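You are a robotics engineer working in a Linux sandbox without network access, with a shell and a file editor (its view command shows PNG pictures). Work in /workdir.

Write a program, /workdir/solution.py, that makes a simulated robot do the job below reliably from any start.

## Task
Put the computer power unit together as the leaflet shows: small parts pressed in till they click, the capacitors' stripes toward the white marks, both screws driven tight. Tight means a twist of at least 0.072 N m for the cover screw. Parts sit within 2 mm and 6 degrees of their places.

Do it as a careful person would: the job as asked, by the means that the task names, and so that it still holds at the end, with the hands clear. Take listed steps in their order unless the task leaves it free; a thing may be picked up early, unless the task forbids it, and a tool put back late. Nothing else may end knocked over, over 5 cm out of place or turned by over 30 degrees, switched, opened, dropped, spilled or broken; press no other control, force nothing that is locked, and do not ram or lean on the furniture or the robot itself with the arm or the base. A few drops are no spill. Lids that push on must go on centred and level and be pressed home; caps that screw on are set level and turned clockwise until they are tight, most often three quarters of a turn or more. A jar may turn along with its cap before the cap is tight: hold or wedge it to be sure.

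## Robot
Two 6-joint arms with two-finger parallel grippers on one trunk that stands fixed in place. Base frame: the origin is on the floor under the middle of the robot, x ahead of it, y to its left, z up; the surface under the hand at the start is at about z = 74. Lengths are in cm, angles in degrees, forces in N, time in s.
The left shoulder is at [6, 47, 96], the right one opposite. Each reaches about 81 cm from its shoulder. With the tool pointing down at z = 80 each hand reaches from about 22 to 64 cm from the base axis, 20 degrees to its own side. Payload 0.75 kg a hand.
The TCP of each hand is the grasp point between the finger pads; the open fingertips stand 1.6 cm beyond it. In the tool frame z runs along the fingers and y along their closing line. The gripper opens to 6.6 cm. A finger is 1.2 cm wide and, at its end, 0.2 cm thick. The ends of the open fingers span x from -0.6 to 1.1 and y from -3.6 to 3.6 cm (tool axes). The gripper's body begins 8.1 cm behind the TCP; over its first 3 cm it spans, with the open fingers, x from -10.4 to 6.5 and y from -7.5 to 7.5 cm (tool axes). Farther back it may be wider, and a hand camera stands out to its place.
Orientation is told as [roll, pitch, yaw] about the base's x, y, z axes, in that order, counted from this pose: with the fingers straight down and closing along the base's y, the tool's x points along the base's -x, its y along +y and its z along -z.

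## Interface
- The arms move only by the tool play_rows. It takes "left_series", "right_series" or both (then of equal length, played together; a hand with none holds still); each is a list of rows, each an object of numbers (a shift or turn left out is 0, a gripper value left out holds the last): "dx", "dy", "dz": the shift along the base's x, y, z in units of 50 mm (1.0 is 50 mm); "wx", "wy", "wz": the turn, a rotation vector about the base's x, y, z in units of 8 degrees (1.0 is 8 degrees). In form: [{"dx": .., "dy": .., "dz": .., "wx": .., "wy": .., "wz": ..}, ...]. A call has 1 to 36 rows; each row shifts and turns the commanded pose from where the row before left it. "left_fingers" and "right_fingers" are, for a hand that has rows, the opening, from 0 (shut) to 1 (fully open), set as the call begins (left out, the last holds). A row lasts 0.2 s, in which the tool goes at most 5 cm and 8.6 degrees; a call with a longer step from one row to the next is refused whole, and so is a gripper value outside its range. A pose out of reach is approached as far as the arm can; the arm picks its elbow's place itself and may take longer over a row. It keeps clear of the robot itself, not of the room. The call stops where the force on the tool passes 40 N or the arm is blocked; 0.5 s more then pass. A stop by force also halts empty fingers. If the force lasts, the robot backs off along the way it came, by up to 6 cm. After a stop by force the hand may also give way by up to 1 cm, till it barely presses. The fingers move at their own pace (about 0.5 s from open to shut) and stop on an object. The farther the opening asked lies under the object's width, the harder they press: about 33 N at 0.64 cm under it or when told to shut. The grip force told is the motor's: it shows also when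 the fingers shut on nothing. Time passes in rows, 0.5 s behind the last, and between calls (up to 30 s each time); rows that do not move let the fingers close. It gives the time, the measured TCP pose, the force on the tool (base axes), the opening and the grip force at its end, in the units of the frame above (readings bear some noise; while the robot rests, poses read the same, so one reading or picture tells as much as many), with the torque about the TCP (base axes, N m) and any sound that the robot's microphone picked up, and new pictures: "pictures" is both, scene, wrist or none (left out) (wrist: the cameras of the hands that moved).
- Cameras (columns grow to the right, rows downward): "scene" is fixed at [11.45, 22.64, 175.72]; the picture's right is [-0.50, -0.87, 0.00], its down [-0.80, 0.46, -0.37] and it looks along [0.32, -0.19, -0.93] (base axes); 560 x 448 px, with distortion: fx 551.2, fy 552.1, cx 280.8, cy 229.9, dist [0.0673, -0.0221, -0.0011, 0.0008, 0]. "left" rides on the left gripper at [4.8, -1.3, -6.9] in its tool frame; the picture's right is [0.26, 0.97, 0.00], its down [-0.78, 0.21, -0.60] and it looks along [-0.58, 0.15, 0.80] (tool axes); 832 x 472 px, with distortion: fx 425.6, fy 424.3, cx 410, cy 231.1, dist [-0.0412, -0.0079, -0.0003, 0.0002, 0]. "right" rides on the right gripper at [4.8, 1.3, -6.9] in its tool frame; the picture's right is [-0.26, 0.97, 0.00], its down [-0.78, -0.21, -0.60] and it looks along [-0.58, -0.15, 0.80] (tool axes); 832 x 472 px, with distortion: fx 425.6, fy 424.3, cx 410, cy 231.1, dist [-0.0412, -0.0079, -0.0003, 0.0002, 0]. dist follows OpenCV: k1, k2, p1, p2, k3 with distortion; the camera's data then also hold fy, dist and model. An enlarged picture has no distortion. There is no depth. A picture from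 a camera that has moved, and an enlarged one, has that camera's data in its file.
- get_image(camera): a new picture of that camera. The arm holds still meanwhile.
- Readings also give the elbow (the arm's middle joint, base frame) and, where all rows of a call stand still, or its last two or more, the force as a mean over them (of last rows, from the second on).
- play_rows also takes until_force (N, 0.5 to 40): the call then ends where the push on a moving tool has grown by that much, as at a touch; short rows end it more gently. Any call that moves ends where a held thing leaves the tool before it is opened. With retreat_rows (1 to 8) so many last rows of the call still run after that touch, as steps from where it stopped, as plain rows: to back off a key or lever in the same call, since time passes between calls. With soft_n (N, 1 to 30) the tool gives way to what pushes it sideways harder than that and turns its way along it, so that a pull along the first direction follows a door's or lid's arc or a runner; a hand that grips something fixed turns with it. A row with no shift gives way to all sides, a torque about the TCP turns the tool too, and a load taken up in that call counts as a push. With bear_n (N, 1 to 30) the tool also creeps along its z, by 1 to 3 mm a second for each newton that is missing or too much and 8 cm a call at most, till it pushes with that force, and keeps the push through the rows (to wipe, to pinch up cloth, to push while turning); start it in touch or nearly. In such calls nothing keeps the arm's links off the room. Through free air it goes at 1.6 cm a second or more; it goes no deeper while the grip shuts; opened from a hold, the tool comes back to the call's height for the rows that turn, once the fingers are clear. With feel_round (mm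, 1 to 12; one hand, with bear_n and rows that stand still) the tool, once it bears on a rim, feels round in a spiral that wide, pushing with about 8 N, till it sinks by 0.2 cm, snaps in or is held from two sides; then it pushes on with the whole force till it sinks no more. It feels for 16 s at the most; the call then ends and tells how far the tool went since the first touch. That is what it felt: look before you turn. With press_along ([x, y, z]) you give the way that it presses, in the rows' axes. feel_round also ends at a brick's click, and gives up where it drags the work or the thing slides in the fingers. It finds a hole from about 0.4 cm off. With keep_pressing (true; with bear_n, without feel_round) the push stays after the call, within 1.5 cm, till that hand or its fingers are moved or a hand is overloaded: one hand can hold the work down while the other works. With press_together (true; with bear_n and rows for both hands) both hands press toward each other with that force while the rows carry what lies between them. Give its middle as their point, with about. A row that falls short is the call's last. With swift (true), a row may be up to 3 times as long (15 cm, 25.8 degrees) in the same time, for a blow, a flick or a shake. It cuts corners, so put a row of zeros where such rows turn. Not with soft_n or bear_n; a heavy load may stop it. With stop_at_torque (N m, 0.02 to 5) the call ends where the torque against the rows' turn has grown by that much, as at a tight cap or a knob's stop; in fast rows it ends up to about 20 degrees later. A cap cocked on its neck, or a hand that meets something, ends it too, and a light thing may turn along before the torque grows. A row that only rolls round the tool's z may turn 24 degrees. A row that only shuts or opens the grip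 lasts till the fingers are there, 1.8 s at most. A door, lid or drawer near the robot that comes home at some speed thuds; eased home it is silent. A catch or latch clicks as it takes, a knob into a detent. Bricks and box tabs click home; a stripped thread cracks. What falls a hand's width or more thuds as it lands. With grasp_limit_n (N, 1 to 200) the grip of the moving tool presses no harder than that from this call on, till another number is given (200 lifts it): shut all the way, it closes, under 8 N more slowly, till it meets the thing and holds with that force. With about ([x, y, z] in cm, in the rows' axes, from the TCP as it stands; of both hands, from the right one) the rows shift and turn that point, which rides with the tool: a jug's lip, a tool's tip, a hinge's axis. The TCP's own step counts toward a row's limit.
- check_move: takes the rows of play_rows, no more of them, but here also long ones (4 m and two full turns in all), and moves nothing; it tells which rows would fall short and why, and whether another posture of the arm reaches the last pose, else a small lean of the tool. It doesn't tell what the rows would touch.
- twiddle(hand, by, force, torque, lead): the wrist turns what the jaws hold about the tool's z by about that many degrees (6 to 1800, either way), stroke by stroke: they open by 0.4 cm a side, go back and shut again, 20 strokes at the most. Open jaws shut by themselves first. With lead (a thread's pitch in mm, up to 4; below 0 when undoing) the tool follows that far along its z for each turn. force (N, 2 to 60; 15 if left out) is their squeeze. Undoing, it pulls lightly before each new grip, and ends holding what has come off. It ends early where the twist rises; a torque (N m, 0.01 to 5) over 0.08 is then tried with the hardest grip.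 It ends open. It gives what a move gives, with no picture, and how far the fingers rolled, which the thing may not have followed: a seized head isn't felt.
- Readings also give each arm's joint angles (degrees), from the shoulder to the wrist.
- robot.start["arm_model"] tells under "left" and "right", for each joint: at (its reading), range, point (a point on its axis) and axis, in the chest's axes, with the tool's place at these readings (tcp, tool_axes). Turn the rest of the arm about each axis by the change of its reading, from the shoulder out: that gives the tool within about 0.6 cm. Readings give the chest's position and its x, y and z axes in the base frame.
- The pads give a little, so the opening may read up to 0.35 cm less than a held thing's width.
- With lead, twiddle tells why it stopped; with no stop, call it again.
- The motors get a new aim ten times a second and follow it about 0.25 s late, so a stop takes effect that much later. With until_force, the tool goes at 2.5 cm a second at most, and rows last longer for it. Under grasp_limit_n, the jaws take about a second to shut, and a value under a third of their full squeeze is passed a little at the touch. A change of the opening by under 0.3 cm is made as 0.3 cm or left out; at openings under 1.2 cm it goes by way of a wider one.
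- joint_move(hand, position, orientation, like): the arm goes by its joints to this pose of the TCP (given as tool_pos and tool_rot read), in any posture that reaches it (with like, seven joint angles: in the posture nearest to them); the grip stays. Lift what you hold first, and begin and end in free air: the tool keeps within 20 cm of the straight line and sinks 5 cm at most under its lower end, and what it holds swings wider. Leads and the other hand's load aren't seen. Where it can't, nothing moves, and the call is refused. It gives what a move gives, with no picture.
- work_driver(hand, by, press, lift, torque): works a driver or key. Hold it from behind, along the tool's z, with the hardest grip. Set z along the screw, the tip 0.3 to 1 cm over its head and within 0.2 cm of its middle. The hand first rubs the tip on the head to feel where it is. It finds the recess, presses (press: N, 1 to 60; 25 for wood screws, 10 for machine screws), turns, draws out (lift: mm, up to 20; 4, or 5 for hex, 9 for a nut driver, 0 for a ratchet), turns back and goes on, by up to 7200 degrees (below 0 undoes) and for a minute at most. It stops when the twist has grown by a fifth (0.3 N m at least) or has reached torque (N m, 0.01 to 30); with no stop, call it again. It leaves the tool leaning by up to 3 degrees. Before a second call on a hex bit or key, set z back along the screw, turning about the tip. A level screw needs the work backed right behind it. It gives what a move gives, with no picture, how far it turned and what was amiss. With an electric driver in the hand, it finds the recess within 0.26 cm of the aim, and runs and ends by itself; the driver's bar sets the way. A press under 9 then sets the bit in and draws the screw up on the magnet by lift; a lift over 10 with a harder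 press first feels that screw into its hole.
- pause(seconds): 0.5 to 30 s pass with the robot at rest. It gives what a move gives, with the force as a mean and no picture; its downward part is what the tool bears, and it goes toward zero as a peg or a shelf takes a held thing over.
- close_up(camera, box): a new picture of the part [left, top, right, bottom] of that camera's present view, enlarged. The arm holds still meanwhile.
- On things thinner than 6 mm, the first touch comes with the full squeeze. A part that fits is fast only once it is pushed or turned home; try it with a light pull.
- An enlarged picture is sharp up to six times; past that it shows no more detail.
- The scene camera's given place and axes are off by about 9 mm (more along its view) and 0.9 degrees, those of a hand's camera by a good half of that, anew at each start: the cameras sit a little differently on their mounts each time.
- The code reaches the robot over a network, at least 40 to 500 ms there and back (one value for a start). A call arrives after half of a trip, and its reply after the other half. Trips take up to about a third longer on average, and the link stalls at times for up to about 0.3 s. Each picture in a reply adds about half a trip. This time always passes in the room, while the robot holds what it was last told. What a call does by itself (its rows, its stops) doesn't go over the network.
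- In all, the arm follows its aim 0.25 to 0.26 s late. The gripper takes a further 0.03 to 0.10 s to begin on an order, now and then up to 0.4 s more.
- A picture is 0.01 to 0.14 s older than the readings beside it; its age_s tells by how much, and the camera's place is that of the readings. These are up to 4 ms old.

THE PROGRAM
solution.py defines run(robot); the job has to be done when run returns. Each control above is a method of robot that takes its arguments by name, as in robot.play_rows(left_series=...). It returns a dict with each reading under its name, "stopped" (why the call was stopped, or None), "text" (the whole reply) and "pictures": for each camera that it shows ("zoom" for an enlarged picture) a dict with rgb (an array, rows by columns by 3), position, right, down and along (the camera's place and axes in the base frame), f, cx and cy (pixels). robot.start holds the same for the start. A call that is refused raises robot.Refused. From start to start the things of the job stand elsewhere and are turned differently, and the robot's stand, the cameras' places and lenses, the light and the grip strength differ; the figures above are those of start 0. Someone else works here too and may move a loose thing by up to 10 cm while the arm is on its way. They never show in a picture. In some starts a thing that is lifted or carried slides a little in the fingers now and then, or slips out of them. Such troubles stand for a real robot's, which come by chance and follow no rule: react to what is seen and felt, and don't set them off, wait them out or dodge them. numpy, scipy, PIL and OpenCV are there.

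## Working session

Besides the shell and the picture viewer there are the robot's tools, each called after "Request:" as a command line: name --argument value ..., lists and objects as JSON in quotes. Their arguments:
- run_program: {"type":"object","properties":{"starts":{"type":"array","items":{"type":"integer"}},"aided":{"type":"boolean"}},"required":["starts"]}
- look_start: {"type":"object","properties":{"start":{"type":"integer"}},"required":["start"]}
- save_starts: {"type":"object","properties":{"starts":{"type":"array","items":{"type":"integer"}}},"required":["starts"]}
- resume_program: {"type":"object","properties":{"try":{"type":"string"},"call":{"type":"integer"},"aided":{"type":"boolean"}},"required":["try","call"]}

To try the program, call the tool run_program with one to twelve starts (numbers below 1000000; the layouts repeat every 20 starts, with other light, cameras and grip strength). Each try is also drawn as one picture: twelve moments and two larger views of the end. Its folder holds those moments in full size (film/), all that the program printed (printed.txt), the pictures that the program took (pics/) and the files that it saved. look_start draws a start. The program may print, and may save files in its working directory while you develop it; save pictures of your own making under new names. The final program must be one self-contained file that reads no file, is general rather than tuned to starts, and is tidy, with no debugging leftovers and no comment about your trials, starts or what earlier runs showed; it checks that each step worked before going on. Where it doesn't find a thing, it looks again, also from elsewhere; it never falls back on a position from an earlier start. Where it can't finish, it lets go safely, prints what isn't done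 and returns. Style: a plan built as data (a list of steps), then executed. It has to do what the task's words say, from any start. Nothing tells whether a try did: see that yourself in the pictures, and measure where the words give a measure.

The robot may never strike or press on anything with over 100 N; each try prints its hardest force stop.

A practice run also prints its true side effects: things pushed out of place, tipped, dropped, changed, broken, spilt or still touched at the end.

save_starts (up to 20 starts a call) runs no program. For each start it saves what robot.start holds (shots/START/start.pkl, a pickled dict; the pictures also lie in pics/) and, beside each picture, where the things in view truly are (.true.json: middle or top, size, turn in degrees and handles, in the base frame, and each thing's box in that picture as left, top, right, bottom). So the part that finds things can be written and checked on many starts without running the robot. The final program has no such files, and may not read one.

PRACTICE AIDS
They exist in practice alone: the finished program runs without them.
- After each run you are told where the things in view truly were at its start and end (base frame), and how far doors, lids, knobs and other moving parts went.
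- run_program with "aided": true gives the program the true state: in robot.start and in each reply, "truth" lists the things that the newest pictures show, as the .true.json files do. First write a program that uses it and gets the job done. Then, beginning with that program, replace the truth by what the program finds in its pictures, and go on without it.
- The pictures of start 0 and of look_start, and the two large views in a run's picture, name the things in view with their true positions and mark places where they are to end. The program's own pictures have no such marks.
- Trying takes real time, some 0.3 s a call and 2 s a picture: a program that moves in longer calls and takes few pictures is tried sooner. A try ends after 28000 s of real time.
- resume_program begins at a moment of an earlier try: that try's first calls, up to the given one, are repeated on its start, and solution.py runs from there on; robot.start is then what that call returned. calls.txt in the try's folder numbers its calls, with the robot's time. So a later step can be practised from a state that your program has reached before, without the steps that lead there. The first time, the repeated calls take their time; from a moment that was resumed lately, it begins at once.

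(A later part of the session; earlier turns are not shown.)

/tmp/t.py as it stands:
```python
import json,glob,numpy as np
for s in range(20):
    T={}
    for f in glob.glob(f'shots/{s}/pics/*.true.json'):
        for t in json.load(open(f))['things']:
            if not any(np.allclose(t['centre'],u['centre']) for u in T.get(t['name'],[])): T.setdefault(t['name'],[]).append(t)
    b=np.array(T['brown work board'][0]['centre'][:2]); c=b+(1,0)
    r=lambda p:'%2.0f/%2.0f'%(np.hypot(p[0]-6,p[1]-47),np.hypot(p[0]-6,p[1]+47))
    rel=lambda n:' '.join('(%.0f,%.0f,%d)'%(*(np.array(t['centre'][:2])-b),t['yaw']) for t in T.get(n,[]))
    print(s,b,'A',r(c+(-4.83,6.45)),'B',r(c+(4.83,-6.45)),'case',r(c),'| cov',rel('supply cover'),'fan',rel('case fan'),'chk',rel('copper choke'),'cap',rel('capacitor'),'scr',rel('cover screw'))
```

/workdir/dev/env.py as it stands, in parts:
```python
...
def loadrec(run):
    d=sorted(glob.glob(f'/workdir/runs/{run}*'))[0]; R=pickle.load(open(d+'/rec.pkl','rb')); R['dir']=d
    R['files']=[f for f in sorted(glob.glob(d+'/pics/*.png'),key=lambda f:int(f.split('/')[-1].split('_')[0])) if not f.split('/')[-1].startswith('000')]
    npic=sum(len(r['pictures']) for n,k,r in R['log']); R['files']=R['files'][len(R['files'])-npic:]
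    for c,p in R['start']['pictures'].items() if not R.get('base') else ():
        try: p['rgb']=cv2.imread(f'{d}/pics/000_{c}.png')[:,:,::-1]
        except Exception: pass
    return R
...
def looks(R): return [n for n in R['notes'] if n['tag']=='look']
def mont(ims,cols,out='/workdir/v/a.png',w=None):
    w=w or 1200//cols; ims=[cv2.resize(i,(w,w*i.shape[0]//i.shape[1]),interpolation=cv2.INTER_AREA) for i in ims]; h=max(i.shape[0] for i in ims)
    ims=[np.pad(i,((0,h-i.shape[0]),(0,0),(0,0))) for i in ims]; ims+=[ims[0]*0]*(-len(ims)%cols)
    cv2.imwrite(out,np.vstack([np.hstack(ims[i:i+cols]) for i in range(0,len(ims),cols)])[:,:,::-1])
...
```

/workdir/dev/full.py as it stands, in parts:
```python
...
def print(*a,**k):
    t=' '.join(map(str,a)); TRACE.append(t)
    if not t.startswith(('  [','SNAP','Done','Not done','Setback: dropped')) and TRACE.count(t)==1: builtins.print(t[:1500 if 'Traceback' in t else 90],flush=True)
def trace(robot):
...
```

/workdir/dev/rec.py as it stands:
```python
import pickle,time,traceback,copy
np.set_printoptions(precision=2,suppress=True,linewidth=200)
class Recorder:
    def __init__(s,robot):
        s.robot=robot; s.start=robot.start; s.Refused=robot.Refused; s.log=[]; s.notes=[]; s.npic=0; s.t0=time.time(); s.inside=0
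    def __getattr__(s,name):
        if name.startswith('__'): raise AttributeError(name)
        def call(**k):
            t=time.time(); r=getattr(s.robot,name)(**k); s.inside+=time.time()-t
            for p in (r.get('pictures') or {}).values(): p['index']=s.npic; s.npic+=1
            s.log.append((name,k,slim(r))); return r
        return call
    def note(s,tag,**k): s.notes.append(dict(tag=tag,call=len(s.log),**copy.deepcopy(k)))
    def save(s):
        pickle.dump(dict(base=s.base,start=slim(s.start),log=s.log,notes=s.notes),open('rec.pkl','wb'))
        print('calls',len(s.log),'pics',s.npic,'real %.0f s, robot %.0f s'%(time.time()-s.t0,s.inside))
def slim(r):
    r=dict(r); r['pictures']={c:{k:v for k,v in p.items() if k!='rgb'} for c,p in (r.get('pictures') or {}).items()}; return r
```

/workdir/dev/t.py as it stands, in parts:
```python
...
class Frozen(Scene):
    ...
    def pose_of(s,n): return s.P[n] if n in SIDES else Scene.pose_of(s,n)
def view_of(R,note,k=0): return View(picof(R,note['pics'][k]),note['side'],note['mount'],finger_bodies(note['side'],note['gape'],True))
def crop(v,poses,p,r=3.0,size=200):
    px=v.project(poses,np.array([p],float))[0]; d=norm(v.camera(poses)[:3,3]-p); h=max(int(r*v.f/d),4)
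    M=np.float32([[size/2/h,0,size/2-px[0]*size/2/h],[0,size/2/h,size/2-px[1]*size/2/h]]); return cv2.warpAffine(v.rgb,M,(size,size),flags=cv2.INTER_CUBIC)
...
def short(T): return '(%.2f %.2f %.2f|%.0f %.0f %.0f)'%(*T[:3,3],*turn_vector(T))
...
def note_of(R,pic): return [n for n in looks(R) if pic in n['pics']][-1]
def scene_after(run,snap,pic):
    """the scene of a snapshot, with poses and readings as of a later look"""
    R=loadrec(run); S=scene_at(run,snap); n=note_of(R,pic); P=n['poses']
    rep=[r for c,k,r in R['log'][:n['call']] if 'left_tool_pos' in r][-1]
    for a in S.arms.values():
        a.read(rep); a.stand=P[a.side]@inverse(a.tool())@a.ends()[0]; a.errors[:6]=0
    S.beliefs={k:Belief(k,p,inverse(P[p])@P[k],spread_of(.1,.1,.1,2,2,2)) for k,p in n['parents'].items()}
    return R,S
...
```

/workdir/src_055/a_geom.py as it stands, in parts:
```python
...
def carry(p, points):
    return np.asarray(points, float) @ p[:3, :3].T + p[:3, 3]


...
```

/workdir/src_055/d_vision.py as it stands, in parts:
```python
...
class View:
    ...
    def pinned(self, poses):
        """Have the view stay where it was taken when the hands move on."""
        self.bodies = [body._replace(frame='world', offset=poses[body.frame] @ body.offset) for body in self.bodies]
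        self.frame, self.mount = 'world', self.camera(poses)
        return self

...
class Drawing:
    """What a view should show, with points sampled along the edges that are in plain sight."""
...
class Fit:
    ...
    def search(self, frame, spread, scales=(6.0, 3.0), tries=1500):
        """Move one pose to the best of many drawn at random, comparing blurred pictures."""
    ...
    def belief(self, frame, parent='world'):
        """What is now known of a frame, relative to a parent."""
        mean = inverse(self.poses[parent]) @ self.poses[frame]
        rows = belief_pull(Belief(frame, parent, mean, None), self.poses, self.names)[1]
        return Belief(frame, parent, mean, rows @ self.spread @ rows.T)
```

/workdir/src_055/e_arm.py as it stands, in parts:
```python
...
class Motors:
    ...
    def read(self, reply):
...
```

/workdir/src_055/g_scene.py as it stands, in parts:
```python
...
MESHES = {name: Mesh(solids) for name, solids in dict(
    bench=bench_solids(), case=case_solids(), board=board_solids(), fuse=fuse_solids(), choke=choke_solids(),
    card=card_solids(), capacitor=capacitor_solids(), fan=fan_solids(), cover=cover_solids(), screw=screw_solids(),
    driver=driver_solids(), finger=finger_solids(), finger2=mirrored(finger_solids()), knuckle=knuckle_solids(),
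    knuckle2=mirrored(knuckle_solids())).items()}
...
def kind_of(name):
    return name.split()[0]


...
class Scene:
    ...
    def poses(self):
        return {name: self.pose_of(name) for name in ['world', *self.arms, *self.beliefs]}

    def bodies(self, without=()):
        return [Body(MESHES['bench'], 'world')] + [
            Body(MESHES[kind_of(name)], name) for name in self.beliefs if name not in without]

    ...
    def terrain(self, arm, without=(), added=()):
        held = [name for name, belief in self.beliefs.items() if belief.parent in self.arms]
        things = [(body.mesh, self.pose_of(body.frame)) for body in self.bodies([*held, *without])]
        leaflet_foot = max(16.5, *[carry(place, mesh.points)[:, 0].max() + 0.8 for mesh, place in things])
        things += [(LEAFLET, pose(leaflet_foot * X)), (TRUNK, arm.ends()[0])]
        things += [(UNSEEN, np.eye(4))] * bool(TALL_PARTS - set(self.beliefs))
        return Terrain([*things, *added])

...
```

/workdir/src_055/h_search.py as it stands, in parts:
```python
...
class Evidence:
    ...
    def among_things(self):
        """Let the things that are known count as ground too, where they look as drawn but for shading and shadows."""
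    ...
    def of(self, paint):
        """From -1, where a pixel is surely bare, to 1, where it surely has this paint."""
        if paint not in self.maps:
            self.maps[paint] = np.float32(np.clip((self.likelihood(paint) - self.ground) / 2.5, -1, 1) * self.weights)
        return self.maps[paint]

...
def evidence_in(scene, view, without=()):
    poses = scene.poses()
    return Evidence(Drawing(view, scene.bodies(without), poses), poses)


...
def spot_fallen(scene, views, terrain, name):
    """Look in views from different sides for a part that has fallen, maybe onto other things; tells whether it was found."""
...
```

```bash
cd /workdir && export OMP_NUM_THREADS=1 OPENBLAS_NUM_THREADS=1 && cat dev/mid.py | head -30; grep -l 'fallen' runs/0[3-5]*/trace.txt | while read f; do grep -H 'fallen' $f | cut -c6-130; done | head -70; ls dev
```

```text
"""mid.py RUN CALL... : replays a run offline with its own code and saves the scene as it was after those calls."""
import sys,pickle,glob,os,io,contextlib
run,calls=sys.argv[1],sorted(map(int,sys.argv[2:]))
d=sorted(glob.glob(f'/workdir/runs/{run}*'))[0]
G={'__name__':'x'}; exec(compile(open(d+'/solution.py').read(),'sol','exec'),G)
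exec(open('/workdir/dev/hooks.py').read(),G)
import cv2,numpy as np
R=pickle.load(open(d+'/rec.pkl','rb')); base=R.get('base',0)
files=[f for f in sorted(glob.glob(d+'/pics/*.png'),key=lambda f:int(f.split('/')[-1].split('_')[0])) if not f.split('/')[-1].startswith('000')]
files=files[len(files)-sum(len(r['pictures']) for n,k,r in R['log']):]
snap=[n for n in R['notes'] if n['tag']=='snap' and n['call']+base<=calls[0]][-1]
class Stop(BaseException): pass
class Player:
    Refused=Exception; base=0; log=[]
    def __init__(s): s.i=snap['call']; s.start=[r for c,k,r in R['log'][:s.i] if 'left_tool_pos' in r][-1]
    def note(s,tag,**k):
        if tag=='snap': s.state=k['state']
    def __getattr__(s,name):
        def call(**k):
            if s.i+base==calls[0]:
                G['snapshot'](S,'mid'); pickle.dump(s.state,open(f'{d}/mid{calls[0]}.pkl','wb')); print('saved',calls.pop(0),S.hold and S.hold.name)
                if not calls: raise Stop
            n,kk,r=R['log'][s.i]; s.i+=1
            if n!=name: print('DIVERGED at',s.i+base,n,name); raise Stop
            return dict(r,pictures={c:dict(p,rgb=np.ascontiguousarray(cv2.imread(files[p['index']])[:,:,::-1])) for c,p in r['pictures'].items()})
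        return call
P=Player(); S=G['restore'](P,snap['state'])
try: G['carry_out'](S,G['PLAN'][int(snap['name'][1:])+1:])
except Stop: pass
045_start20/trace.txt:  [94 t163] fallen board True (5.59 17.22 1.55|0 0 0) up [ 0.   -0.01  1.  ] cpu 3
045_start20/trace.txt:  [222 t370] fallen fuse True (-11.54 16.98 1.16|1 19 0) up [ 0.33 -0.01  0.95] cpu 9
045_start20/trace.txt:  [333 t572] fallen choke True (0.25 33.49 0.74|92 25 26) up [ 0.53 -0.85 -0.07] cpu 24
045_start20/trace.txt:  [435 t777] fallen card True (-11.57 26.50 0.28|-0 0 0) up [0. 0. 1.] cpu 6
045_start20/trace.txt:  [518 t952] fallen capacitor 1 True (11.71 36.66 1.16|28 -86 27) up [-0.82 -0.58  0.01] cpu 26
045_start20/trace.txt:  [661 t1287] fallen capacitor 2 True (0.67 21.33 1.12|-1 -82 5) up [-0.99 -0.05  0.13] cpu 13
045_start20/trace.txt:  [816 t1607] fallen fan True (-7.17 32.02 -0.00|0 -0 -105) up [-0.01 -0.    1.  ] cpu 3
045_start20/trace.txt:  [959 t1850] fallen screw 1 True (-5.54 -9.14 0.32|77 39 43) up [ 0.8  -0.59  0.1 ] cpu 10
045_start20/trace.txt:  [1025 t1975] fallen cover True (4.64 -23.65 0.21|-0 -0 159) up [-0. -0.  1.] cpu 3
045_start21/trace.txt:  [86 t154] fallen screw 1 True (14.67 4.81 0.20|18 -103 -128) up [-0.32  0.92  0.21] cpu 8
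045_start21/trace.txt:  [151 t267] fallen board True (6.03 17.04 1.49|0 0 -0) up [ 0.01 -0.01  1.  ] cpu 3
045_start21/trace.txt:  [258 t422] fallen fuse True (-11.49 17.03 1.09|2 25 1) up [ 0.42 -0.03  0.91] cpu 10
045_start21/trace.txt:  [286 t509] fallen fuse True (-11.49 16.92 1.12|-0 -10 -0) up [-0.18  0.    0.98] cpu 10
045_start21/trace.txt:  [434 t761] fallen choke True (11.32 34.26 0.68|-29 -115 108) up [-0.47 -0.88 -0.06] cpu 14
045_start21/trace.txt:  [463 t830] fallen choke False False up False cpu 9
045_start21/trace.txt:  [574 t1044] fallen choke False False up False cpu 10
045_start21/trace.txt:  [685 t1257] fallen choke False False up False cpu 9
045_start21/trace.txt:  [796 t1466] fallen choke False False up False cpu 9
045_start21/trace.txt:  [929 t1704] fallen card True (-11.52 26.48 0.31|0 -0 0) up [-0.01 -0.    1.  ] cpu 6
045_start21/trace.txt:  [1059 t1932] fallen capacitor 1 True (7.19 26.43 1.15|-18 -89 22) up [-1.   -0.05 -0.  ] cpu 19
045_start21/trace.txt:  [1392 t2576] fallen fan True (3.29 37.03 0.01|-0 -0 173) up [-0. -0.  1.] cpu 2
045_start21/trace.txt:  [1517 t2777] fallen cover True (5.81 -26.94 0.00|0 -0 9) up [-0.01 -0.01  1.  ] cpu 2
045_start22/trace.txt:  [92 t172] fallen screw 1 True (14.26 4.56 0.06|67 -17 -33) up [-0.51 -0.78  0.37] cpu 8
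045_start22/trace.txt:  [168 t331] fallen board True (5.87 17.11 1.47|-0 0 -0) up [0. 0. 1.] cpu 3
045_start22/trace.txt:  [284 t526] fallen fuse True (-11.48 17.00 1.15|8 0 -180) up [-0.08 -0.    1.  ] cpu 10
045_start22/trace.txt:  [364 t686] fallen choke True (-5.83 17.84 1.07|87 65 68) up [ 0.98 -0.1  -0.16] cpu 19
045_start22/trace.txt:  [468 t915] fallen card True (-11.53 26.90 0.59|9 0 0) up [ 0.   -0.15  0.99] cpu 8
045_start22/trace.txt:  [546 t1079] fallen capacitor 1 True (-12.99 10.00 1.16|-88 -40 -62) up [ 0.28  0.96 -0.01] cpu 14
045_start22/trace.txt:  [567 t1152] fallen capacitor 1 True (-11.55 5.09 0.76|52 -73 114) up [ 0.23 -0.92  0.3 ] cpu 12
045_start22/trace.txt:  [594 t1240] fallen capacitor 1 True (-11.52 5.11 1.13|57 78 -64) up [ 0.22 -0.98  0.01] cpu 15
045_start22/trace.txt:  [906 t1921] fallen fan False False up False cpu 2
045_start22/trace.txt:  [976 t2053] fallen fan False False up False cpu 1
045_start22/trace.txt:  [1045 t2180] fallen fan False False up False cpu 2
045_start22/trace.txt:  [1156 t2398] fallen fan False False up False cpu 2
045_start22/trace.txt:  [1225 t2527] fallen fan False False up False cpu 1
045_start22/trace.txt:  [1338 t2747] fallen fan False False up False cpu 2
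045_start22/trace.txt:  [1426 t2911] fallen cover True (4.44 -19.85 0.18|1 -0 -180) up [-0.01  0.    1.  ] cpu 3
045_start23/trace.txt:  [98 t178] fallen board True (5.71 17.53 1.43|1 1 -1) up [ 0.01 -0.01  1.  ] cpu 3
045_start23/trace.txt:  [231 t398] fallen fuse True (-11.49 17.00 1.16|0 1 -0) up [ 0.01 -0.01  1.  ] cpu 10
045_start23/trace.txt:  [304 t550] fallen choke True (1.00 39.44 -0.16|1 -82 -9) up [-0.99  0.09  0.13] cpu 24
045_start23/trace.txt:  [334 t646] fallen choke True (1.05 39.03 -0.08|-6 -86 -6) up [-0.99  0.13  0.07] cpu 13
045_start23/trace.txt:  [388 t782] fallen choke True (0.34 32.85 1.13|-63 -65 -74) up [0.   0.99 0.14] cpu 21
045_start23/trace.txt:  [414 t867] fallen choke True (0.39 32.94 1.08|-60 62 77) up [-0.01  0.98  0.2 ] cpu 13
045_start23/trace.txt:  [465 t984] fallen card True (-11.51 26.53 0.30|0 -1 0) up [-0.01 -0.01  1.  ] cpu 6
045_start23/trace.txt:  [566 t1193] fallen capacitor 1 True (-3.69 22.53 1.07|79 -55 64) up [ 0.11 -0.99 -0.  ] cpu 16
045_start23/trace.txt:  [829 t1771] fallen fan True (11.78 33.82 -0.01|0 -1 112) up [-0.   -0.01  1.  ] cpu 2
045_start23/trace.txt:  [974 t2030] fallen cover True (3.12 -28.95 0.01|1 -1 173) up [ 0.01 -0.01  1.  ] cpu 3
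045_start23/trace.txt:  [1056 t2204] fallen screw 1 True (-14.87 -20.42 0.08|21 93 126) up [0.43 0.85 0.3 ] cpu 7
045_start25/trace.txt:  [89 t152] fallen board True (5.62 17.44 1.50|0 0 -0) up [ 0.   -0.01  1.  ] cpu 3
045_start25/trace.txt:  [195 t307] fallen fuse True (-11.49 16.64 1.46|-1 -3 -178) up [0.01 0.03 1.  ] cpu 8
045_start25/trace.txt:  [271 t450] fallen choke True (-10.86 7.05 0.78|89 35 33) up [ 0.69 -0.72 -0.07] cpu 20
045_start25/trace.txt:  [420 t727] fallen card True (-11.51 26.45 0.34|0 -1 0) up [-0.01 -0.    1.  ] cpu 8
045_start25/trace.txt:  [510 t903] fallen capacitor 1 True (-5.44 30.28 1.16|-70 -69 -66) up [-0.03  1.   -0.02] cpu 14
045_start25/trace.txt:  [757 t1373] fallen fan True (3.44 33.08 -0.01|0 0 -31) up [ 0. -0.  1.] cpu 2
045_start25/trace.txt:  [900 t1598] fallen cover True (4.74 -23.33 0.04|0 -1 12) up [-0.01 -0.01  1.  ] cpu 3
045_start25/trace.txt:  [998 t1747] fallen screw 1 True (-11.14 9.72 0.18|62 -51 -62) up [-0.94 -0.23  0.25] cpu 7
045_start29/trace.txt:  [92 t145] fallen board True (5.62 17.43 1.46|-0 -0 -0) up [-0.  0.  1.] cpu 3
045_start29/trace.txt:  [199 t296] fallen fuse True (-11.54 17.03 1.16|-0 -25 0) up [-0.43  0.    0.9 ] cpu 9
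045_start29/trace.txt:  [225 t364] fallen fuse True (-11.56 17.05 1.15|-24 2 -178) up [ 0.26 -0.02  0.96] cpu 9
045_start29/trace.txt:  [333 t562] fallen choke True (-3.04 28.69 0.76|51 -99 -93) up [-0.8   0.6  -0.08] cpu 15
045_start29/trace.txt:  [479 t827] fallen card True (-11.48 26.51 0.31|0 1 0) up [ 0.01 -0.01  1.  ] cpu 7
045_start29/trace.txt:  [565 t976] fallen capacitor 1 True (-0.61 23.60 1.08|66 -69 64) up [-0.09 -1.    0.02] cpu 14
045_start29/trace.txt:  [774 t1346] fallen fan True (4.02 34.39 0.05|1 1 -69) up [ 0.01 -0.02  1.  ] cpu 2
045_start29/trace.txt:  [965 t1633] fallen cover True (6.48 -26.22 0.02|0 -0 -179) up [-0.  0.  1.] cpu 2
045_start29/trace.txt:  [1060 t1777] fallen screw 1 True (-6.32 -28.39 0.20|16 101 129) up [0.31 0.92 0.24] cpu 18
045_start31/trace.txt:  [91 t164] fallen board True (5.70 17.09 1.41|0 0 -0) up [ 0.01 -0.01  1.  ] cpu 3
045_start31/trace.txt:  [199 t339] fallen fuse True (-11.48 16.94 1.17|1 0 -1) up [ 0.01 -0.01  1.  ] cpu 10
045_start31/trace.txt:  [279 t520] fallen choke True (5.32 33.95 0.63|78 -59 -63) up [-0.98 -0.2  -0.01] cpu 25
045_start31/trace.txt:  [391 t757] fallen card True (-11.51 26.49 0.33|0 0 -0) up [ 0.01 -0.    1.  ] cpu 12
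045_start31/trace.txt:  [463 t918] fallen capacitor 1 True (-13.09 31.95 1.14|-123 21 -125) up [ 0.99 -0.13  0.  ] cpu 21
C0.pkl
alt.py
around.py
c_models_0.py
c_models_1.py
chk.py
clicks.py
cmd.py
collect1.py
collect2.py
data1.py
devlib.py
drop.py
ed.py
env.py
fall.py
fits006.py
full.py
fuse.py
heard.py
helper.py
hooks.py
ins.py
leads.py
mc.py
mid.py
mk.py
mounts.pkl
mounts1.pkl
moved.py
off.py
ortho.py
pl.py
plansim.py
plot.py
pnp0.py
rd.py
rec.py
reg.py
release.py
rows.py
sag.py
scenecam1.pkl
scr.py
screws.py
sink.py
slips.py
st.py
state.py
stretch.py
survey.pkl
t.py
t1.py
tools006.pkl
true006.pkl
true008.pkl
tune.py
why.py
x1.py
x10.py
x11.py
x12.py
x13.py
x14.py
x15.py
x16.py
x17.py
x18.py
x19.py
x2.py
x20.py
x3.py
x4.py
x5.py
x6.py
x7.py
x8.py
x9.py
x_body.py
x_feel.py
x_jam.py
```

```bash
cd /workdir && cat dev/fall.py | head -40; cat dev/hooks.py; grep -H 'fallen screw' runs/04[6-9]*/trace.txt runs/05*/trace.txt | cut -c6-120
```

```text
exec(open('/workdir/dev/t.py').read())
def trial(run,snap,pics,name,seen,taken):
    R,S=scene_after(run,snap,pics[-1]); views=[]
    for p in pics:
        n=note_of(R,p); views.append(view_of(R,n,-1).pinned(n['poses']))
    S.beliefs.pop(name,None); S.last_seen={name:seen}; S.taken_from={name:taken}; t=time.time()
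    ok=spot_fallen(S,views,S.terrain(S.arms[n['side']]),name)
    print(run,pics,ok,'%.1fs'%(time.time()-t),ok and (short(S.pose_of(name)),S.pose_of(name)[:3,2],np.sqrt(np.diag(S.beliefs[name].spread))))
    return S
if __name__=='__main__':
    B=HELD_READY['board'][0]; sc=pose((5.8,-6.3,8))
    trial('044_start45','s1',[37,38],'board',shifted(B,2*Z),B);trial('044_start53','s1',[38,39],'board',shifted(B,2*Z),B)
    for p in ((242,246),(244,248),(246,248)): S=trial('044_start46','s10',p,'screw 1',sc,pose((-9,-13.5,0.1)))
    for a in S.arms.values(): a.may_reach=lambda j:True; a.set_opening=lambda *x:None
    goals=pose(0.2*Z)@S.pose_of('cover')@free_seats(S,'screw 1',SCREW_FITTING)
    m=plan_move(S,'screw 1',goals,2.5); print(m and (m.arm.side,m.final,m.grasp.width,[math.degrees(math.acos(min(1,-(p@m.grasp.tool)[2,2]))) for p in (S.pose_of('screw 1'),m.target)]))
def instrument(robot):
    old=Scene.adopt
    def adopt(S,arm,fit):
        robot.note('look',side=arm.side,poses=fit.poses,before=S.poses(),mount=arm.mount,gape=arm.gape(),pics=[v.index for v in fit.views],eyes=[(v.frame,v.mount) for v in fit.views],gapes={s:a.gape() for s,a in S.arms.items()},support={n:fit.support(n) for n in fit.poses},parents={n:b.parent for n,b in S.beliefs.items()})
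        old(S,arm,fit)
    Scene.adopt=adopt
    init=View.__init__
    def vinit(v,picture,*a,**k): init(v,picture,*a,**k); v.index=picture.get('index')
    View.__init__=vinit
def snapshot(S,tag):
    st=dict(beliefs={n:tuple(b) for n,b in S.beliefs.items()},extra={k:v for k,v in vars(S).items() if k not in('robot','arms','beliefs','hold','helpers')},
            hold={k:(tuple(v) if k=='grasp' else v) for k,v in vars(S.hold).items() if k not in ('scene','arm','helper')} if S.hold else None,
            held=(type(S.hold).__name__,S.hold.arm.side) if S.hold else None,
            arms={s:{k:v for k,v in vars(a).items() if k not in('robot','kinematics','reply')} for s,a in S.arms.items()},
            wide={s:{k:v for k,v in S.robot.start['pictures'][s].items() if k!='rgb'} for s in S.arms})
    S.robot.note('snap',name=tag,state=st); print('SNAP',tag,'call',len(S.robot.log)+S.robot.base)
def restore(robot,st):
    robot.start=dict(robot.start); robot.start['pictures']={s:dict(p,rgb=np.zeros((472,832,3),np.uint8)) for s,p in st['wide'].items()}
    S=Scene(robot); S.beliefs={n:Belief(*b) for n,b in st['beliefs'].items()}; vars(S).update(st['extra'])
    if st.get('hold'):
        cls,side=st.get('held',('Driver','right')); cls=globals()[cls]
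        S.hold=cls.__new__(cls); vars(S.hold).update({k:(Grasp(*v) if k=='grasp' else v) for k,v in st['hold'].items()},scene=S,arm=S.arms[side],helper=S.arms['left'])
    for s,a in S.arms.items():
        vars(a).update(st['arms'][s])
        if 'told_mount' not in st['arms'][s]: a.told_mount=TOLD0[s]
        a.crept(a.read,robot.start)
    return S
Recorder.base=0
TOLD0={s:np.array(m) for s,m in {'left': [[0.25665787185464833, -0.7741103248157537, -0.578688121382054, 4.804037574830012], [0.9665022860761922, 0.20572887299101522, 0.1534567099456418, -1.2480795429292542], [0.00026043144404004664, -0.5986892648373568, 0.8009813333305389, -6.905846829617829], [0.0, 0.0, 0.0, 1.0]], 'right': [[-0.25620152866852064, -0.7746355652753939, -0.5781872687273419, 4.755389290191996], [0.9666227621871533, -0.2059967606978659, -0.1523344025611542, 1.2461388001309643], [-0.0011010583957298762, -0.5979172815636428, 0.801557054786465, -6.911006496128863], [0.0, 0.0, 0.0, 1.0]]}.items()}
046_start60/trace.txt:  [124 t234] fallen screw 2 True (-12.65 -16.18 0.13|19 92 99) up [0.64 0.74 0.18] cpu 7
046_start61/trace.txt:  [804 t1341] fallen screw 1 True (-3.50 6.25 8.46|39 -64 -91) up [-0.86  0.32  0.4 ] cpu 14
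053_start80/trace.txt:  [1037 t1883] fallen screw 2 True (-3.24 -11.11 0.14|12 -106 -137) up [-0.18  0.95  0.25] cp
054_start102/trace.txt:  [1141 t2104] fallen screw 2 False False up False cpu 6
054_start102/trace.txt:  [1287 t2378] fallen screw 2 True (5.77 -6.55 8.54|31 -92 -145) up [-0.34  0.86  0.38] cpu 
054_start93/trace.txt:  [1192 t2468] fallen screw 2 True (-3.78 6.70 8.52|70 20 1) up [ 0.27 -0.92  0.29] cpu 5
056_start108/trace.txt:  [905 t1413] fallen screw 1 True (-5.49 8.13 0.58|92 -57 -72) up [-0.98 -0.14 -0.14] cpu 5
056_start108/trace.txt:  [1046 t1603] fallen screw 1 True (-5.54 8.11 0.51|49 -76 -42) up [-0.99 -0.11  0.04] cpu 4
056_start108/trace.txt:  [1076 t1664] fallen screw 1 False False up False cpu 4
056_start108/trace.txt:  [1230 t1872] fallen screw 1 False False up False cpu 4
056_start108/trace.txt:  [1371 t2066] fallen screw 1 False False up False cpu 4
056_start117/trace.txt:  [1380 t2382] fallen screw 2 True (-3.26 6.61 7.85|1 2 165) up [0.02 0.02 1.  ] cpu 7
056_start117/trace.txt:  [1408 t2432] fallen screw 2 True (-4.04 6.28 8.39|38 42 126) up [0.64 0.3  0.71] cpu 8
056_start117/trace.txt:  [1440 t2486] fallen screw 2 True (-4.11 6.21 8.24|39 40 125) up [0.65 0.27 0.71] cpu 7
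```

```bash
cd /workdir && cat src/d_vision.py
```

```text
# ---------------------------------------------------------------- seeing
# Things are found by drawing their meshes as a camera should see them and moving
# them until the drawn edges lie on the edges in the picture.

# A mesh that rides on the pose named frame; a blind one only hides what is behind it.
Body = namedtuple('Body', 'mesh frame offset blind', defaults=(np.eye(4), False))
# A belief that frame lies at mean, relative to parent; spread is the covariance in the parent's axes.
Belief = namedtuple('Belief', 'frame parent mean spread')

OPPONENT = np.array([[0.3, 0.3, 0.3], [1.0, 0.0, -1.0], [0.58, -1.16, 0.58]], np.float32)
PAINT_RGB = np.array([paint[:3] for paint in PAINTS.values()], np.float32)
PAINT_SURE = np.array([paint[3] for paint in PAINTS.values()])


def tones(rgb):
    """Brightness and two hues on a log scale, where casts and shadows are mere offsets."""
    return np.log(np.asarray(rgb, np.float32) + 14.0) @ OPPONENT.T


def look_up(image, pixels):
    flat = np.asarray(pixels, np.float32).reshape(-1, 2)
    padded = np.zeros((-(-len(flat) // 4096) * 4096 or 4096, 2), np.float32)
    padded[:len(flat)] = flat
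    values = cv2.remap(image, padded.reshape(-1, 4096, 2), None, cv2.INTER_LINEAR, borderMode=cv2.BORDER_REPLICATE)
    return values.reshape(len(padded), -1)[:len(flat)].reshape(pixels.shape[:-1] + image.shape[2:])


def spread_of(*deviations):
    return np.diag(np.square(np.asarray(deviations, float)))


def both(rotation):
    return np.kron(np.eye(2), rotation[:3, :3])


def lever(arm):
    """Takes a step about one point to the same step about a point arm away."""
    result = np.eye(6)
    result[:3, 3:] = np.radians(np.cross(np.eye(3), arm).T)
    return result


class View:
    """A picture without distortion, from a camera that rides at mount on the pose named frame."""

    def __init__(self, picture, frame, mount, bodies=()):
        self.frame, self.mount, self.bodies = frame, mount, list(bodies)
        self.f, self.centre = float(picture['f']), np.array([picture['cx'], picture['cy']], float)
        self.rgb = np.ascontiguousarray(picture['rgb'])
        self.height, self.width = self.rgb.shape[:2]
        self.zoom = math.sqrt(self.f / 425)
        if 'dist' in picture:
            lens = np.array([[self.f, 0, self.centre[0]], [0, picture['fy'], self.centre[1]], [0, 0, 1]])
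            ideal = np.array([[self.f, 0, self.centre[0]], [0, self.f, self.centre[1]], [0, 0, 1]])
            maps = cv2.initUndistortRectifyMap(lens, np.asarray(picture['dist'], float), None, ideal,
                                               (self.width, self.height), cv2.CV_32FC1)
            self.rgb = cv2.remap(self.rgb, *maps, cv2.INTER_CUBIC, borderMode=cv2.BORDER_REPLICATE)
        self.tones = tones(cv2.GaussianBlur(self.rgb.astype(np.float32), (0, 0), 0.7))

    def camera(self, poses):
        return poses[self.frame] @ self.mount

    def pinned(self, poses):
        """Have the view stay where it was taken when the hands move on."""
        self.bodies = [body._replace(frame='world', offset=poses[body.frame] @ body.offset) for body in self.bodies]
        self.frame, self.mount = 'world', self.camera(poses)
        return self

    def pixels(self, local):
        return self.f * local[..., :2] / np.maximum(local[..., 2:], 0.05) + self.centre

    def project(self, poses, points):
        return self.pixels(carry(inverse(self.camera(poses)), points))

    def on_level(self, poses, pixels, height):
        """Where the rays through these pixels meet a level plane."""
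        camera = self.camera(poses)
        pixels = np.asarray(pixels, float)
        rays = np.concatenate([(pixels - self.centre) / self.f, np.ones(pixels.shape[:-1] + (1,))], -1) @ camera[:3, :3].T
        return camera[:3, 3] + rays * ((height - camera[2, 3]) / np.minimum(rays[..., 2:], -1e-3))

    def holds(self, pixels, margin=0):
        return ((pixels >= margin) & (pixels <= (self.width - 1 - margin, self.height - 1 - margin))).all(-1)


def ranges(starts, counts):
    """The runs start, start + 1, ... joined, and the run that each number belongs to."""
    run = np.repeat(np.arange(len(counts)), counts)
    return np.arange(len(run)) + np.repeat(starts - np.cumsum(counts) + counts, counts), run


def rasterize(view, triangles):
    """Index (-1 for none) and depth of the nearest triangle at each pixel."""
    width, height = view.width, view.height
    seen = view.pixels(triangles)
    ahead = triangles[..., 2].min(1) > 0.05
    low, high = seen.min(1), seen.max(1)
    top = np.where(ahead, np.clip(np.ceil(low[:, 1]), 0, height), 0).astype(int)
    bottom = np.where(ahead, np.clip(np.floor(high[:, 1]) + 1, 0, height), height).astype(int)
    borders = np.cross(np.roll(triangles, -1, 1), np.roll(triangles, -2, 1))
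    volume = np.einsum('ij,ij->i', triangles[:, 0], borders[:, 0])
    shown = (volume < -1e-9) & (triangles[..., 2].max(1) > 0.05) & ~(ahead & ((high[:, 0] < 0) | (low[:, 0] > width)))
    borders /= np.where(shown, volume, 1.0)[:, None, None]
    rows, face = ranges(top, np.where(shown, bottom - top, 0))
    slope = borders[face, :, 0] / view.f
    level = (borders[face, :, 1] * ((rows - view.centre[1]) / view.f)[:, None] + borders[face, :, 2]
             - slope * view.centre[0])
    slope = np.where(np.abs(slope) < 1e-12, 1e-12, slope)
    crossing = -level / slope
    left = np.clip(np.ceil(np.where(slope > 0, crossing, -1e9).max(1) - 1e-6), 0, width).astype(int)
    right = np.clip(np.floor(np.where(slope < 0, crossing, 1e9).min(1) + 1e-6) + 1, 0, width).astype(int)
    columns, span = ranges(left, np.maximum(right - left, 0))
    nearness = slope.sum(1)[span] * columns + level.sum(1)[span]
    keys = np.zeros(width * height, np.int64)
    np.maximum.at(keys, (rows * width)[span] + columns, ((nearness * 1e9).astype(np.int64) << 20) + face[span] + 1)
    keys = keys.reshape(height, width)
    return (keys & 0xFFFFF) - 1, 1e9 / np.maximum(keys >> 20, 1e5)


class Drawing:
    """What a view should show, with points sampled along the edges that are in plain sight."""

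    def __init__(self, view, bodies, poses, spacing=5.0):
        bodies = bodies + view.bodies
        self.view, self.bodies = view, bodies
        to_camera = inverse(view.camera(poses))
        places = [poses[body.frame] @ body.offset for body in bodies]
        points = [carry(to_camera @ place, body.mesh.points) for body, place in zip(bodies, places)]
        triangles = [p[body.mesh.faces] for body, p in zip(bodies, points)]
        face, self.depth = rasterize(view, np.vstack(triangles))
        upward = np.concatenate([body.mesh.normals @ place[2, :3] for body, place in zip(bodies, places)] + [[1.0]])
        paint = np.concatenate([body.mesh.paint for body in bodies] + [[list(PAINTS).index('table')]])
        owner = np.repeat(np.r_[np.arange(len(bodies)), -1], [len(t) for t in triangles] + [1])
        self.face_rgb = PAINT_RGB[paint] * (0.62 + 0.38 * np.clip(upward, -0.3, 1.0))[:, None]
        self.face, self.owner, self.paint = face, owner[face], paint[face]
        blind = np.array([body.blind for body in bodies] + [False])
        self.hidden = cv2.dilate(blind[self.owner].astype(np.uint8), np.ones((7, 7), np.uint8)) > 0

        found = [self.sample(k, points[k], triangles[k], spacing) for k, body in enumerate(bodies) if not body.blind]
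        body, edge, part, local, direction = (np.concatenate(column) for column in zip(*found))
        at = view.pixels(local)
        along = view.pixels(local + 0.01 * direction) - at
        normal = along[:, ::-1] * (1, -1) / np.maximum(np.linalg.norm(along, axis=1, keepdims=True), 1e-9)
        beside = np.rint(at[:, None] + normal[:, None] * np.array([-2.6, -1.1, 1.1, 2.6])[:, None]).astype(int)
        column, row = beside[..., 0], beside[..., 1]
        faces = face[row, column]
        shade = tones(self.face_rgb)[faces]
        contrast = (shade[:, 2] + shade[:, 3] - shade[:, 0] - shade[:, 1]) / 2
        strength = np.linalg.norm(contrast, axis=1)
        paints = paint[faces]
        depths = self.depth[row[:, 1:3], column[:, 1:3]]
        stepped = np.abs(depths[:, 0] - depths[:, 1]) > 0.4
        keep = ((depths.max(1) > local[:, 2] * (1 - 2.5 / view.f) - 0.04)
                & (owner[faces[:, 1:3]] == body[:, None]).any(1) & ~self.hidden[row, column].any(1)
                & (paints[:, 0] == paints[:, 1]) & (paints[:, 2] == paints[:, 3])
                & ((strength > 0.08) | stepped))
        unlike = paints[:, 1] != paints[:, 2]
        sure = PAINT_SURE[paints[:, 1:3]].all(1)
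        alike = (paints == list(PAINTS).index('slit')).any(1)
        self.trust = np.select([alike, unlike & sure, unlike], [0.12, 1.0, 0.7], 0.35)[keep]
        self.signed = (sure & (strength > np.where(unlike, 0.15, 0.25)))[keep]
        self.contrast = (np.where(strength[:, None] > 0.08, contrast, X) / np.maximum(strength, 0.08)[:, None])[keep]
        self.contrast /= np.linalg.norm(self.contrast, axis=1, keepdims=True)
        self.body, self.edge, self.part, self.normal = body[keep], edge[keep], part[keep], normal[keep]
        self.frames = np.array([b.frame for b in bodies])[self.body]
        self.anchored = local[keep]
        for frame in set(self.frames):
            mine = self.frames == frame
            self.anchored[mine] = carry(inverse(to_camera @ poses[frame]), self.anchored[mine])
        self.targets = self.scores = self.fit = None

    def sample(self, index, points, triangles, spacing):
        mesh, view = self.bodies[index].mesh, self.view
        facing = np.einsum('ij,ij->i', np.cross(triangles[:, 1], triangles[:, 2]), triangles[:, 0]) < 0
        sides = facing[mesh.sides]
        edges = np.flatnonzero(np.where(mesh.sharp, sides.any(1), sides[:, 0] != sides[:, 1]))
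        a, b = points[mesh.edges[edges, 0]], points[mesh.edges[edges, 1]]
        length = np.linalg.norm(view.pixels(a) - view.pixels(b), axis=1) / spacing
        counts = np.minimum(np.floor(length + (edges * 0.618) % 1), 600).astype(int)
        step, run = ranges(np.zeros(len(edges), int), counts)
        part = (step + 0.5) / counts[run]
        local = a[run] + part[:, None] * (b - a)[run]
        keep = (local[:, 2] > 1.0) & view.holds(view.pixels(local), 5)
        direction = (b - a) / np.maximum(np.linalg.norm(b - a, axis=1, keepdims=True), 1e-9)
        return np.full(keep.sum(), index), edges[run][keep], part[keep], local[keep], direction[run][keep]

    def image(self):
        return self.face_rgb[self.face]

    def locate(self, poses):
        """The edge points in the world, in the camera's axes and in the picture."""
        world = np.empty_like(self.anchored)
        for frame in set(self.frames):
            mine = self.frames == frame
            world[mine] = carry(poses[frame], self.anchored[mine])
        local = carry(inverse(self.view.camera(poses)), world)
        return world, local, self.view.pixels(local)

    def share(self, frame):
        """For each point: 1 if it rides on the frame, -1 if the camera does, 0 if both or neither."""
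        return (self.frames == frame).astype(float) - (self.view.frame == frame)

    def drift(self, poses, local):
        """How each point moves in the picture for a shift in the world."""
        axes = self.view.camera(poses)[:3, :3].T
        return (axes[:2] - (local[:, :2] / local[:, 2:])[:, :, None] * axes[2]) * (self.view.f / local[:, 2])[:, None, None]

    def match(self, poses, reach):
        """Note the likeliest edges in the picture within reach pixels across each point."""
        at = self.locate(poses)[2]
        steps = np.arange(-int(reach) - 2, int(reach) + 3)
        line = at[:, None] + self.normal[:, None] * steps[:, None]
        along = 1.6 * self.normal[:, None, ::-1] * (1, -1)
        profile = look_up(self.view.tones, np.stack([line - along, line, line + along])).mean(0)
        change = profile[:, 2:] - profile[:, :-2]
        size = np.linalg.norm(change, axis=2)
        agreed = np.einsum('ijk,ik->ij', change, self.contrast)
        response = np.where(self.signed[:, None], agreed - 0.3 * np.sqrt(np.maximum(size**2 - agreed**2, 0)), size)
        before, here, after = response[:, :-2], response[:, 1:-1], response[:, 2:]
        peaks = np.where((here >= before) & (here > after), here - np.where(self.signed, 0.015, 0.03)[:, None], 0)
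        best = np.argsort(-peaks, axis=1)[:, :4]
        before, here, after, peaks = (np.take_along_axis(v, best, 1) for v in (before, here, after, peaks))
        offset = steps[2:-2][best] + np.clip((after - before) / np.maximum(2 * (2 * here - before - after), 1e-6), -0.5, 0.5)
        self.targets = np.einsum('ij,ij->i', at, self.normal)[:, None] + offset
        peaks = np.maximum(peaks, 0) * self.view.holds(at, 2)[:, None]
        self.scores = peaks / (peaks + 0.08)

    def pull(self, poses, names, blur):
        """Normal equations of this view for the free poses, with matches weighed at blur pixels."""
        world, local, at = self.locate(poses)
        misses = self.targets - np.einsum('ij,ij->i', at, self.normal)[:, None]
        width = np.hypot(blur * self.view.zoom, 0.015 * self.view.f / local[:, 2])
        shares = self.scores**2 * np.exp(-0.5 * (misses / width[:, None])**2)
        total = shares.sum(1)
        self.fit = total / (total + 0.06)
        self.miss = (shares * misses).sum(1) / np.maximum(total, 1e-12)
        weight = self.trust * self.fit
        crowd = np.bincount(self.body, weight, len(self.bodies))[self.body]
        self.weight = 0.25 * weight / (1.0 + crowd / 60.0) / width**2
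        across = np.einsum('ij,ijk->ik', self.normal, self.drift(poses, local))
        rows = np.hstack([self.share(name)[:, None] * np.c_[across, np.radians(np.cross(world - poses[name][:3, 3], across))]
                          for name in names])
        return rows.T @ (rows * self.weight[:, None]), rows.T @ (self.weight * self.miss)


def belief_pull(belief, poses, names):
    """The miss of a belief and its change with each free pose, in the parent's axes."""
    parent, child = poses[belief.parent], poses[belief.frame]
    axes = both(parent).T
    rows = np.zeros((6, 6 * len(names)))
    for k, name in enumerate(names):
        if name == belief.frame:
            rows[:, 6 * k:6 * k + 6] = axes
        elif name == belief.parent:
            rows[:, 6 * k:6 * k + 6] = -axes @ lever(child[:3, 3] - parent[:3, 3])
    return axes @ gap(child, parent @ belief.mean), rows


class Fit:
    """Poses that best explain some views, given beliefs about the free ones."""

    def __init__(self, views, bodies, poses, beliefs):
        self.views, self.bodies, self.poses, self.beliefs = views, bodies, dict(poses), beliefs
        self.names = list(dict.fromkeys(belief.frame for belief in beliefs))
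        self.drawings, self.spread = [], None

    def draw(self):
        self.drawings = [Drawing(view, self.bodies, self.poses) for view in self.views]
        return self

    def equations(self, blur=None):
        matrix, vector = np.zeros((6 * len(self.names),) * 2), np.zeros(6 * len(self.names))
        for belief in self.beliefs:
            miss, rows = belief_pull(belief, self.poses, self.names)
            weighed = rows.T @ np.linalg.inv(belief.spread)
            matrix, vector = matrix + weighed @ rows, vector + weighed @ miss
        for drawing in self.drawings if blur else ():
            more = drawing.pull(self.poses, self.names, blur)
            matrix, vector = matrix + more[0], vector + more[1]
        return matrix, vector

    def move(self, step):
        for name, part in zip(self.names, step.reshape(-1, 6)):
            self.poses[name] = nudged(self.poses[name], part)

    def carry_along(self, frame, moved):
        """Put a frame at a new pose, together with the frames that rest on it."""
        change = moved @ inverse(self.poses[frame])
        for name in self.riders(frame):
            self.poses[name] = change @ self.poses[name]

    def riders(self, frame):
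        return [frame] + [name for b in self.beliefs if b.parent == frame for name in self.riders(b.frame)]

    def settle(self, reach, finest=0.8):
        for drawing in self.drawings:
            drawing.match(self.poses, reach * drawing.view.zoom)
        for blur in np.geomspace(max(reach / 2.5, finest), max(finest, reach / 10), 8):
            matrix, vector = self.equations(blur)
            self.move(np.linalg.solve(matrix, vector))
        self.spread = np.linalg.inv(matrix)
        return self

    def refine(self, *reaches):
        for reach in reaches:
            self.draw().settle(reach)
        return self

    def search(self, frame, spread, scales=(6.0, 3.0), tries=1500):
        """Move one pose to the best of many drawn at random, comparing blurred pictures."""
        random = np.random.default_rng(0)
        for scale in scales:
            probes = [self.probe(drawing, frame, scale) for drawing in self.draw().drawings]
            probes = [probe for probe in probes if len(probe[1])]
            if not probes:
                break
            weights = np.linalg.inv(spread)
            steps = random.multivariate_normal(np.zeros(6), spread, tries)
            steps[0] = 0
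            for shrink in (0.3, 0.15, 0.07, 0.0):
                score = sum(self.likeness(steps, *probe) for probe in probes) / len(probes)
                score -= 0.002 * np.einsum('ij,jk,ik->i', steps, weights, steps)
                best = steps[np.argsort(-score)[:20]]
                steps = np.vstack([best, np.repeat(best, tries // 40, 0)])
                steps[20:] += shrink * random.multivariate_normal(np.zeros(6), spread, len(steps) - 20)
            self.carry_along(frame, nudged(self.poses[frame], best[0]))
            spread = spread * 0.16
        return self

    def probe(self, drawing, frame, scale):
        def slopes(image):
            soft = cv2.GaussianBlur(cv2.resize(image, None, fx=0.5, fy=0.5, interpolation=cv2.INTER_AREA), (0, 0), scale / 2)
            slope = np.dstack([cv2.Sobel(soft, cv2.CV_32F, 1, 0), cv2.Sobel(soft, cv2.CV_32F, 0, 1)]) * scale / 8
            return slope / (np.linalg.norm(slope, axis=2, keepdims=True) + 0.06)

        world, local, at = drawing.locate(self.poses)
        share = sum(drawing.share(name) for name in self.riders(frame))
        drift = drawing.drift(self.poses, local) * share[:, None, None]
        motion = np.concatenate([drift, np.radians(np.cross((world - self.poses[frame][:3, 3])[:, None], drift))], 2)
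        moving = np.flatnonzero((share != 0) & drawing.view.holds(at, 2))
        moving = moving[::max(1, len(moving) // 400)]
        expected = slopes(tones(drawing.image()))[tuple((at[moving, ::-1] / 2).astype(int).T)]
        seen = np.pad(slopes(drawing.view.tones), ((1, 1), (1, 1), (0, 0)))
        return seen, at[moving], motion[moving], expected * drawing.trust[moving, None]

    @staticmethod
    def likeness(steps, seen, at, motion, expected):
        moved = (at.ravel() + steps @ motion.reshape(-1, 6).T).reshape(len(steps), -1, 2) / 2 + 1.25
        column = np.clip(moved[..., 0], 0, seen.shape[1] - 1).astype(int)
        row = np.clip(moved[..., 1], 0, seen.shape[0] - 1).astype(int)
        return np.einsum('ijk,jk->i', seen[row, column], expected) / max(np.square(expected).sum(), 1e-6)

    def support(self, *frames):
        """Which share of the edges of some frames' bodies (or of all) was found, and how many there are."""
        found = count = 0.0
        for drawing in self.drawings:
            mine = np.isin(drawing.frames, frames, invert=not frames)
            found += (drawing.trust * drawing.fit)[mine].sum()
            count += drawing.trust[mine].sum()
        return found / max(count, 1.0), count

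    def belief(self, frame, parent='world'):
        """What is now known of a frame, relative to a parent."""
        mean = inverse(self.poses[parent]) @ self.poses[frame]
        rows = belief_pull(Belief(frame, parent, mean, None), self.poses, self.names)[1]
        return Belief(frame, parent, mean, rows @ self.spread @ rows.T)
```

```bash
cd /workdir && export OMP_NUM_THREADS=1 OPENBLAS_NUM_THREADS=1 && cat > dev/fallen.py <<'E'
"""fallen.py PATTERN RUNGLOB... : replays the searches for fallen parts of recorded runs."""
exec(open('/workdir/dev/t.py').read())
import re
def cases(pattern,globs):
    for g in globs:
        for d in sorted(glob.glob('/workdir/runs/'+g)):
            L=open(d+'/trace.txt').read().split('\n'); R=None
            for i,l in enumerate(L):
                m=re.search(r'\[(\d+) t\d+\] fallen (.*?) (True|False) (\(.*?\))?',l)
                if not m or not re.search(pattern,m.group(2)): continue
                R=R or loadrec(d.split('/')[-1]); name=m.group(2)
                pics=[int(x.split()[-1]) for x in L[max(i-4,0):i] if ' look ' in x][-2:]
                try: notes=[note_of(R,p) for p in pics]
                except IndexError: continue
                snap=[n for n in R['notes'] if n['tag']=='snap' and n['call']<=notes[0]['call']][-1]['name']
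                _,S=scene_after(d.split('/')[-1],snap,pics[-1])
                had=[n for n in looks(R) if n['call']<notes[0]['call'] and name in n['parents']]
                rest=[n for n in had if n['parents'][name]=='world']
                S.beliefs.pop(name,None); S.last_seen={name:had[-1]['poses'][name]}; S.taken_from={name:rest[-1]['poses'][name]}
                yield d.split('/')[-1]+':'+m.group(1),S,[view_of(R,n,-1).pinned(n['poses']) for n in notes],name,m.group(4)
def marked(S,views,name,size=150):
    ims=[]
    for v in views[-1:]:
        p=carry(S.pose_of(name) if name in S.beliefs else S.last_seen[name],MESHES[kind_of(name)].middle)
        if name in S.beliefs:
            d=Drawing(v,S.bodies(),S.poses()); mine=np.uint8(d.owner==[b.frame for b in d.bodies].index(name))
            v=copy.copy(v); v.rgb=v.rgb.copy(); v.rgb[cv2.dilate(mine,np.ones((5,5),np.uint8))>cv2.dilate(mine,np.ones((2,2),np.uint8))]=(255,0,255)
        ims.append(crop(v,S.poses(),p,1.2+1.3*MESHES[kind_of(name)].radius,size))
    return ims
import copy
if __name__=='__main__' and len(sys.argv)>2:
    ims=[]
    for tag,S,views,name,was in cases(sys.argv[1],sys.argv[2:]):
        t=time.time(); ok=spot_fallen(S,views,S.terrain(S.arms['left']),name)
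        print(len(ims),tag,name,'was',was,'now',ok and short(S.pose_of(name)),'%.0fs'%(time.time()-t),flush=True); ims+=marked(S,views,name)
    mont(ims,8)
E
cat > /tmp/a.py <<'E'
import sys; sys.argv=['x']
exec(open('/workdir/dev/fallen.py').read())
tag,S,views,name,was=next(cases('screw',['056_start108']))
print(short(S.last_seen[name]))
old=sighting_near
def sighting_near(ev,o,n,place,doubt,s):
    h=old(ev,o,n,place,doubt,s); print('  start',short(place),'->',short(h.belief.mean),'match %.2f area %.2f sup %.2f/%d'%h[:4]); return h
T=S.terrain(S.arms['left'])
print(spot_fallen(S,views,T,name))
ims=[]
for v in views:
    e=evidence_in(S,v).among_things(); ims+=[cv2.resize(v.rgb,(620,352)),cv2.resize(np.uint8(np.dstack([127+127*e.of('zinc')]*3)),(620,352))]
mont(ims,2)
E
rm -f v/a.png; python3 /tmp/a.py
```

```text
(-3.90 6.28 7.72|0 -0 30)
  start (-10.52 21.53 0.21|41 84 107) -> (-10.52 21.53 0.21|41 84 107) match 0.00 area 0.00 sup 0.00/0
  start (-3.90 6.28 7.72|0 -0 30) -> (-3.93 6.17 7.69|0 -0 30) match -0.01 area 0.62 sup 0.53/16
  start (-6.75 8.26 1.34|117 -16 5) -> (-6.80 8.23 1.31|124 -11 15) match 0.89 area 0.75 sup 0.63/17
  start (-6.87 6.83 1.09|17 148 98) -> (-6.84 6.39 1.06|-14 -151 -95) match 0.72 area 0.76 sup 0.44/14
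  start (-6.84 8.26 0.58|54 -0 5) -> (-6.84 8.23 0.60|57 7 8) match 0.91 area 0.72 sup 0.68/16
  start (-10.52 21.53 0.21|41 84 107) -> (-10.52 21.53 0.21|41 84 107) match 0.00 area 0.00 sup 0.00/0
  start (-3.90 6.28 7.72|0 -0 30) -> (-4.11 5.31 7.65|1 -0 30) match 0.04 area 0.65 sup 0.54/15
  start (-7.64 8.16 1.76|113 73 30) -> (-7.76 8.07 1.68|119 78 27) match 0.47 area 0.87 sup 0.28/24
  start (-6.99 7.09 0.14|-1 55 150) -> (-6.95 7.01 0.17|-12 59 151) match 0.94 area 0.93 sup 0.53/16
  start (-5.65 8.25 0.72|60 -60 -50) -> (-5.67 8.14 0.68|64 -65 -55) match 0.95 area 1.04 sup 0.55/28
True
```

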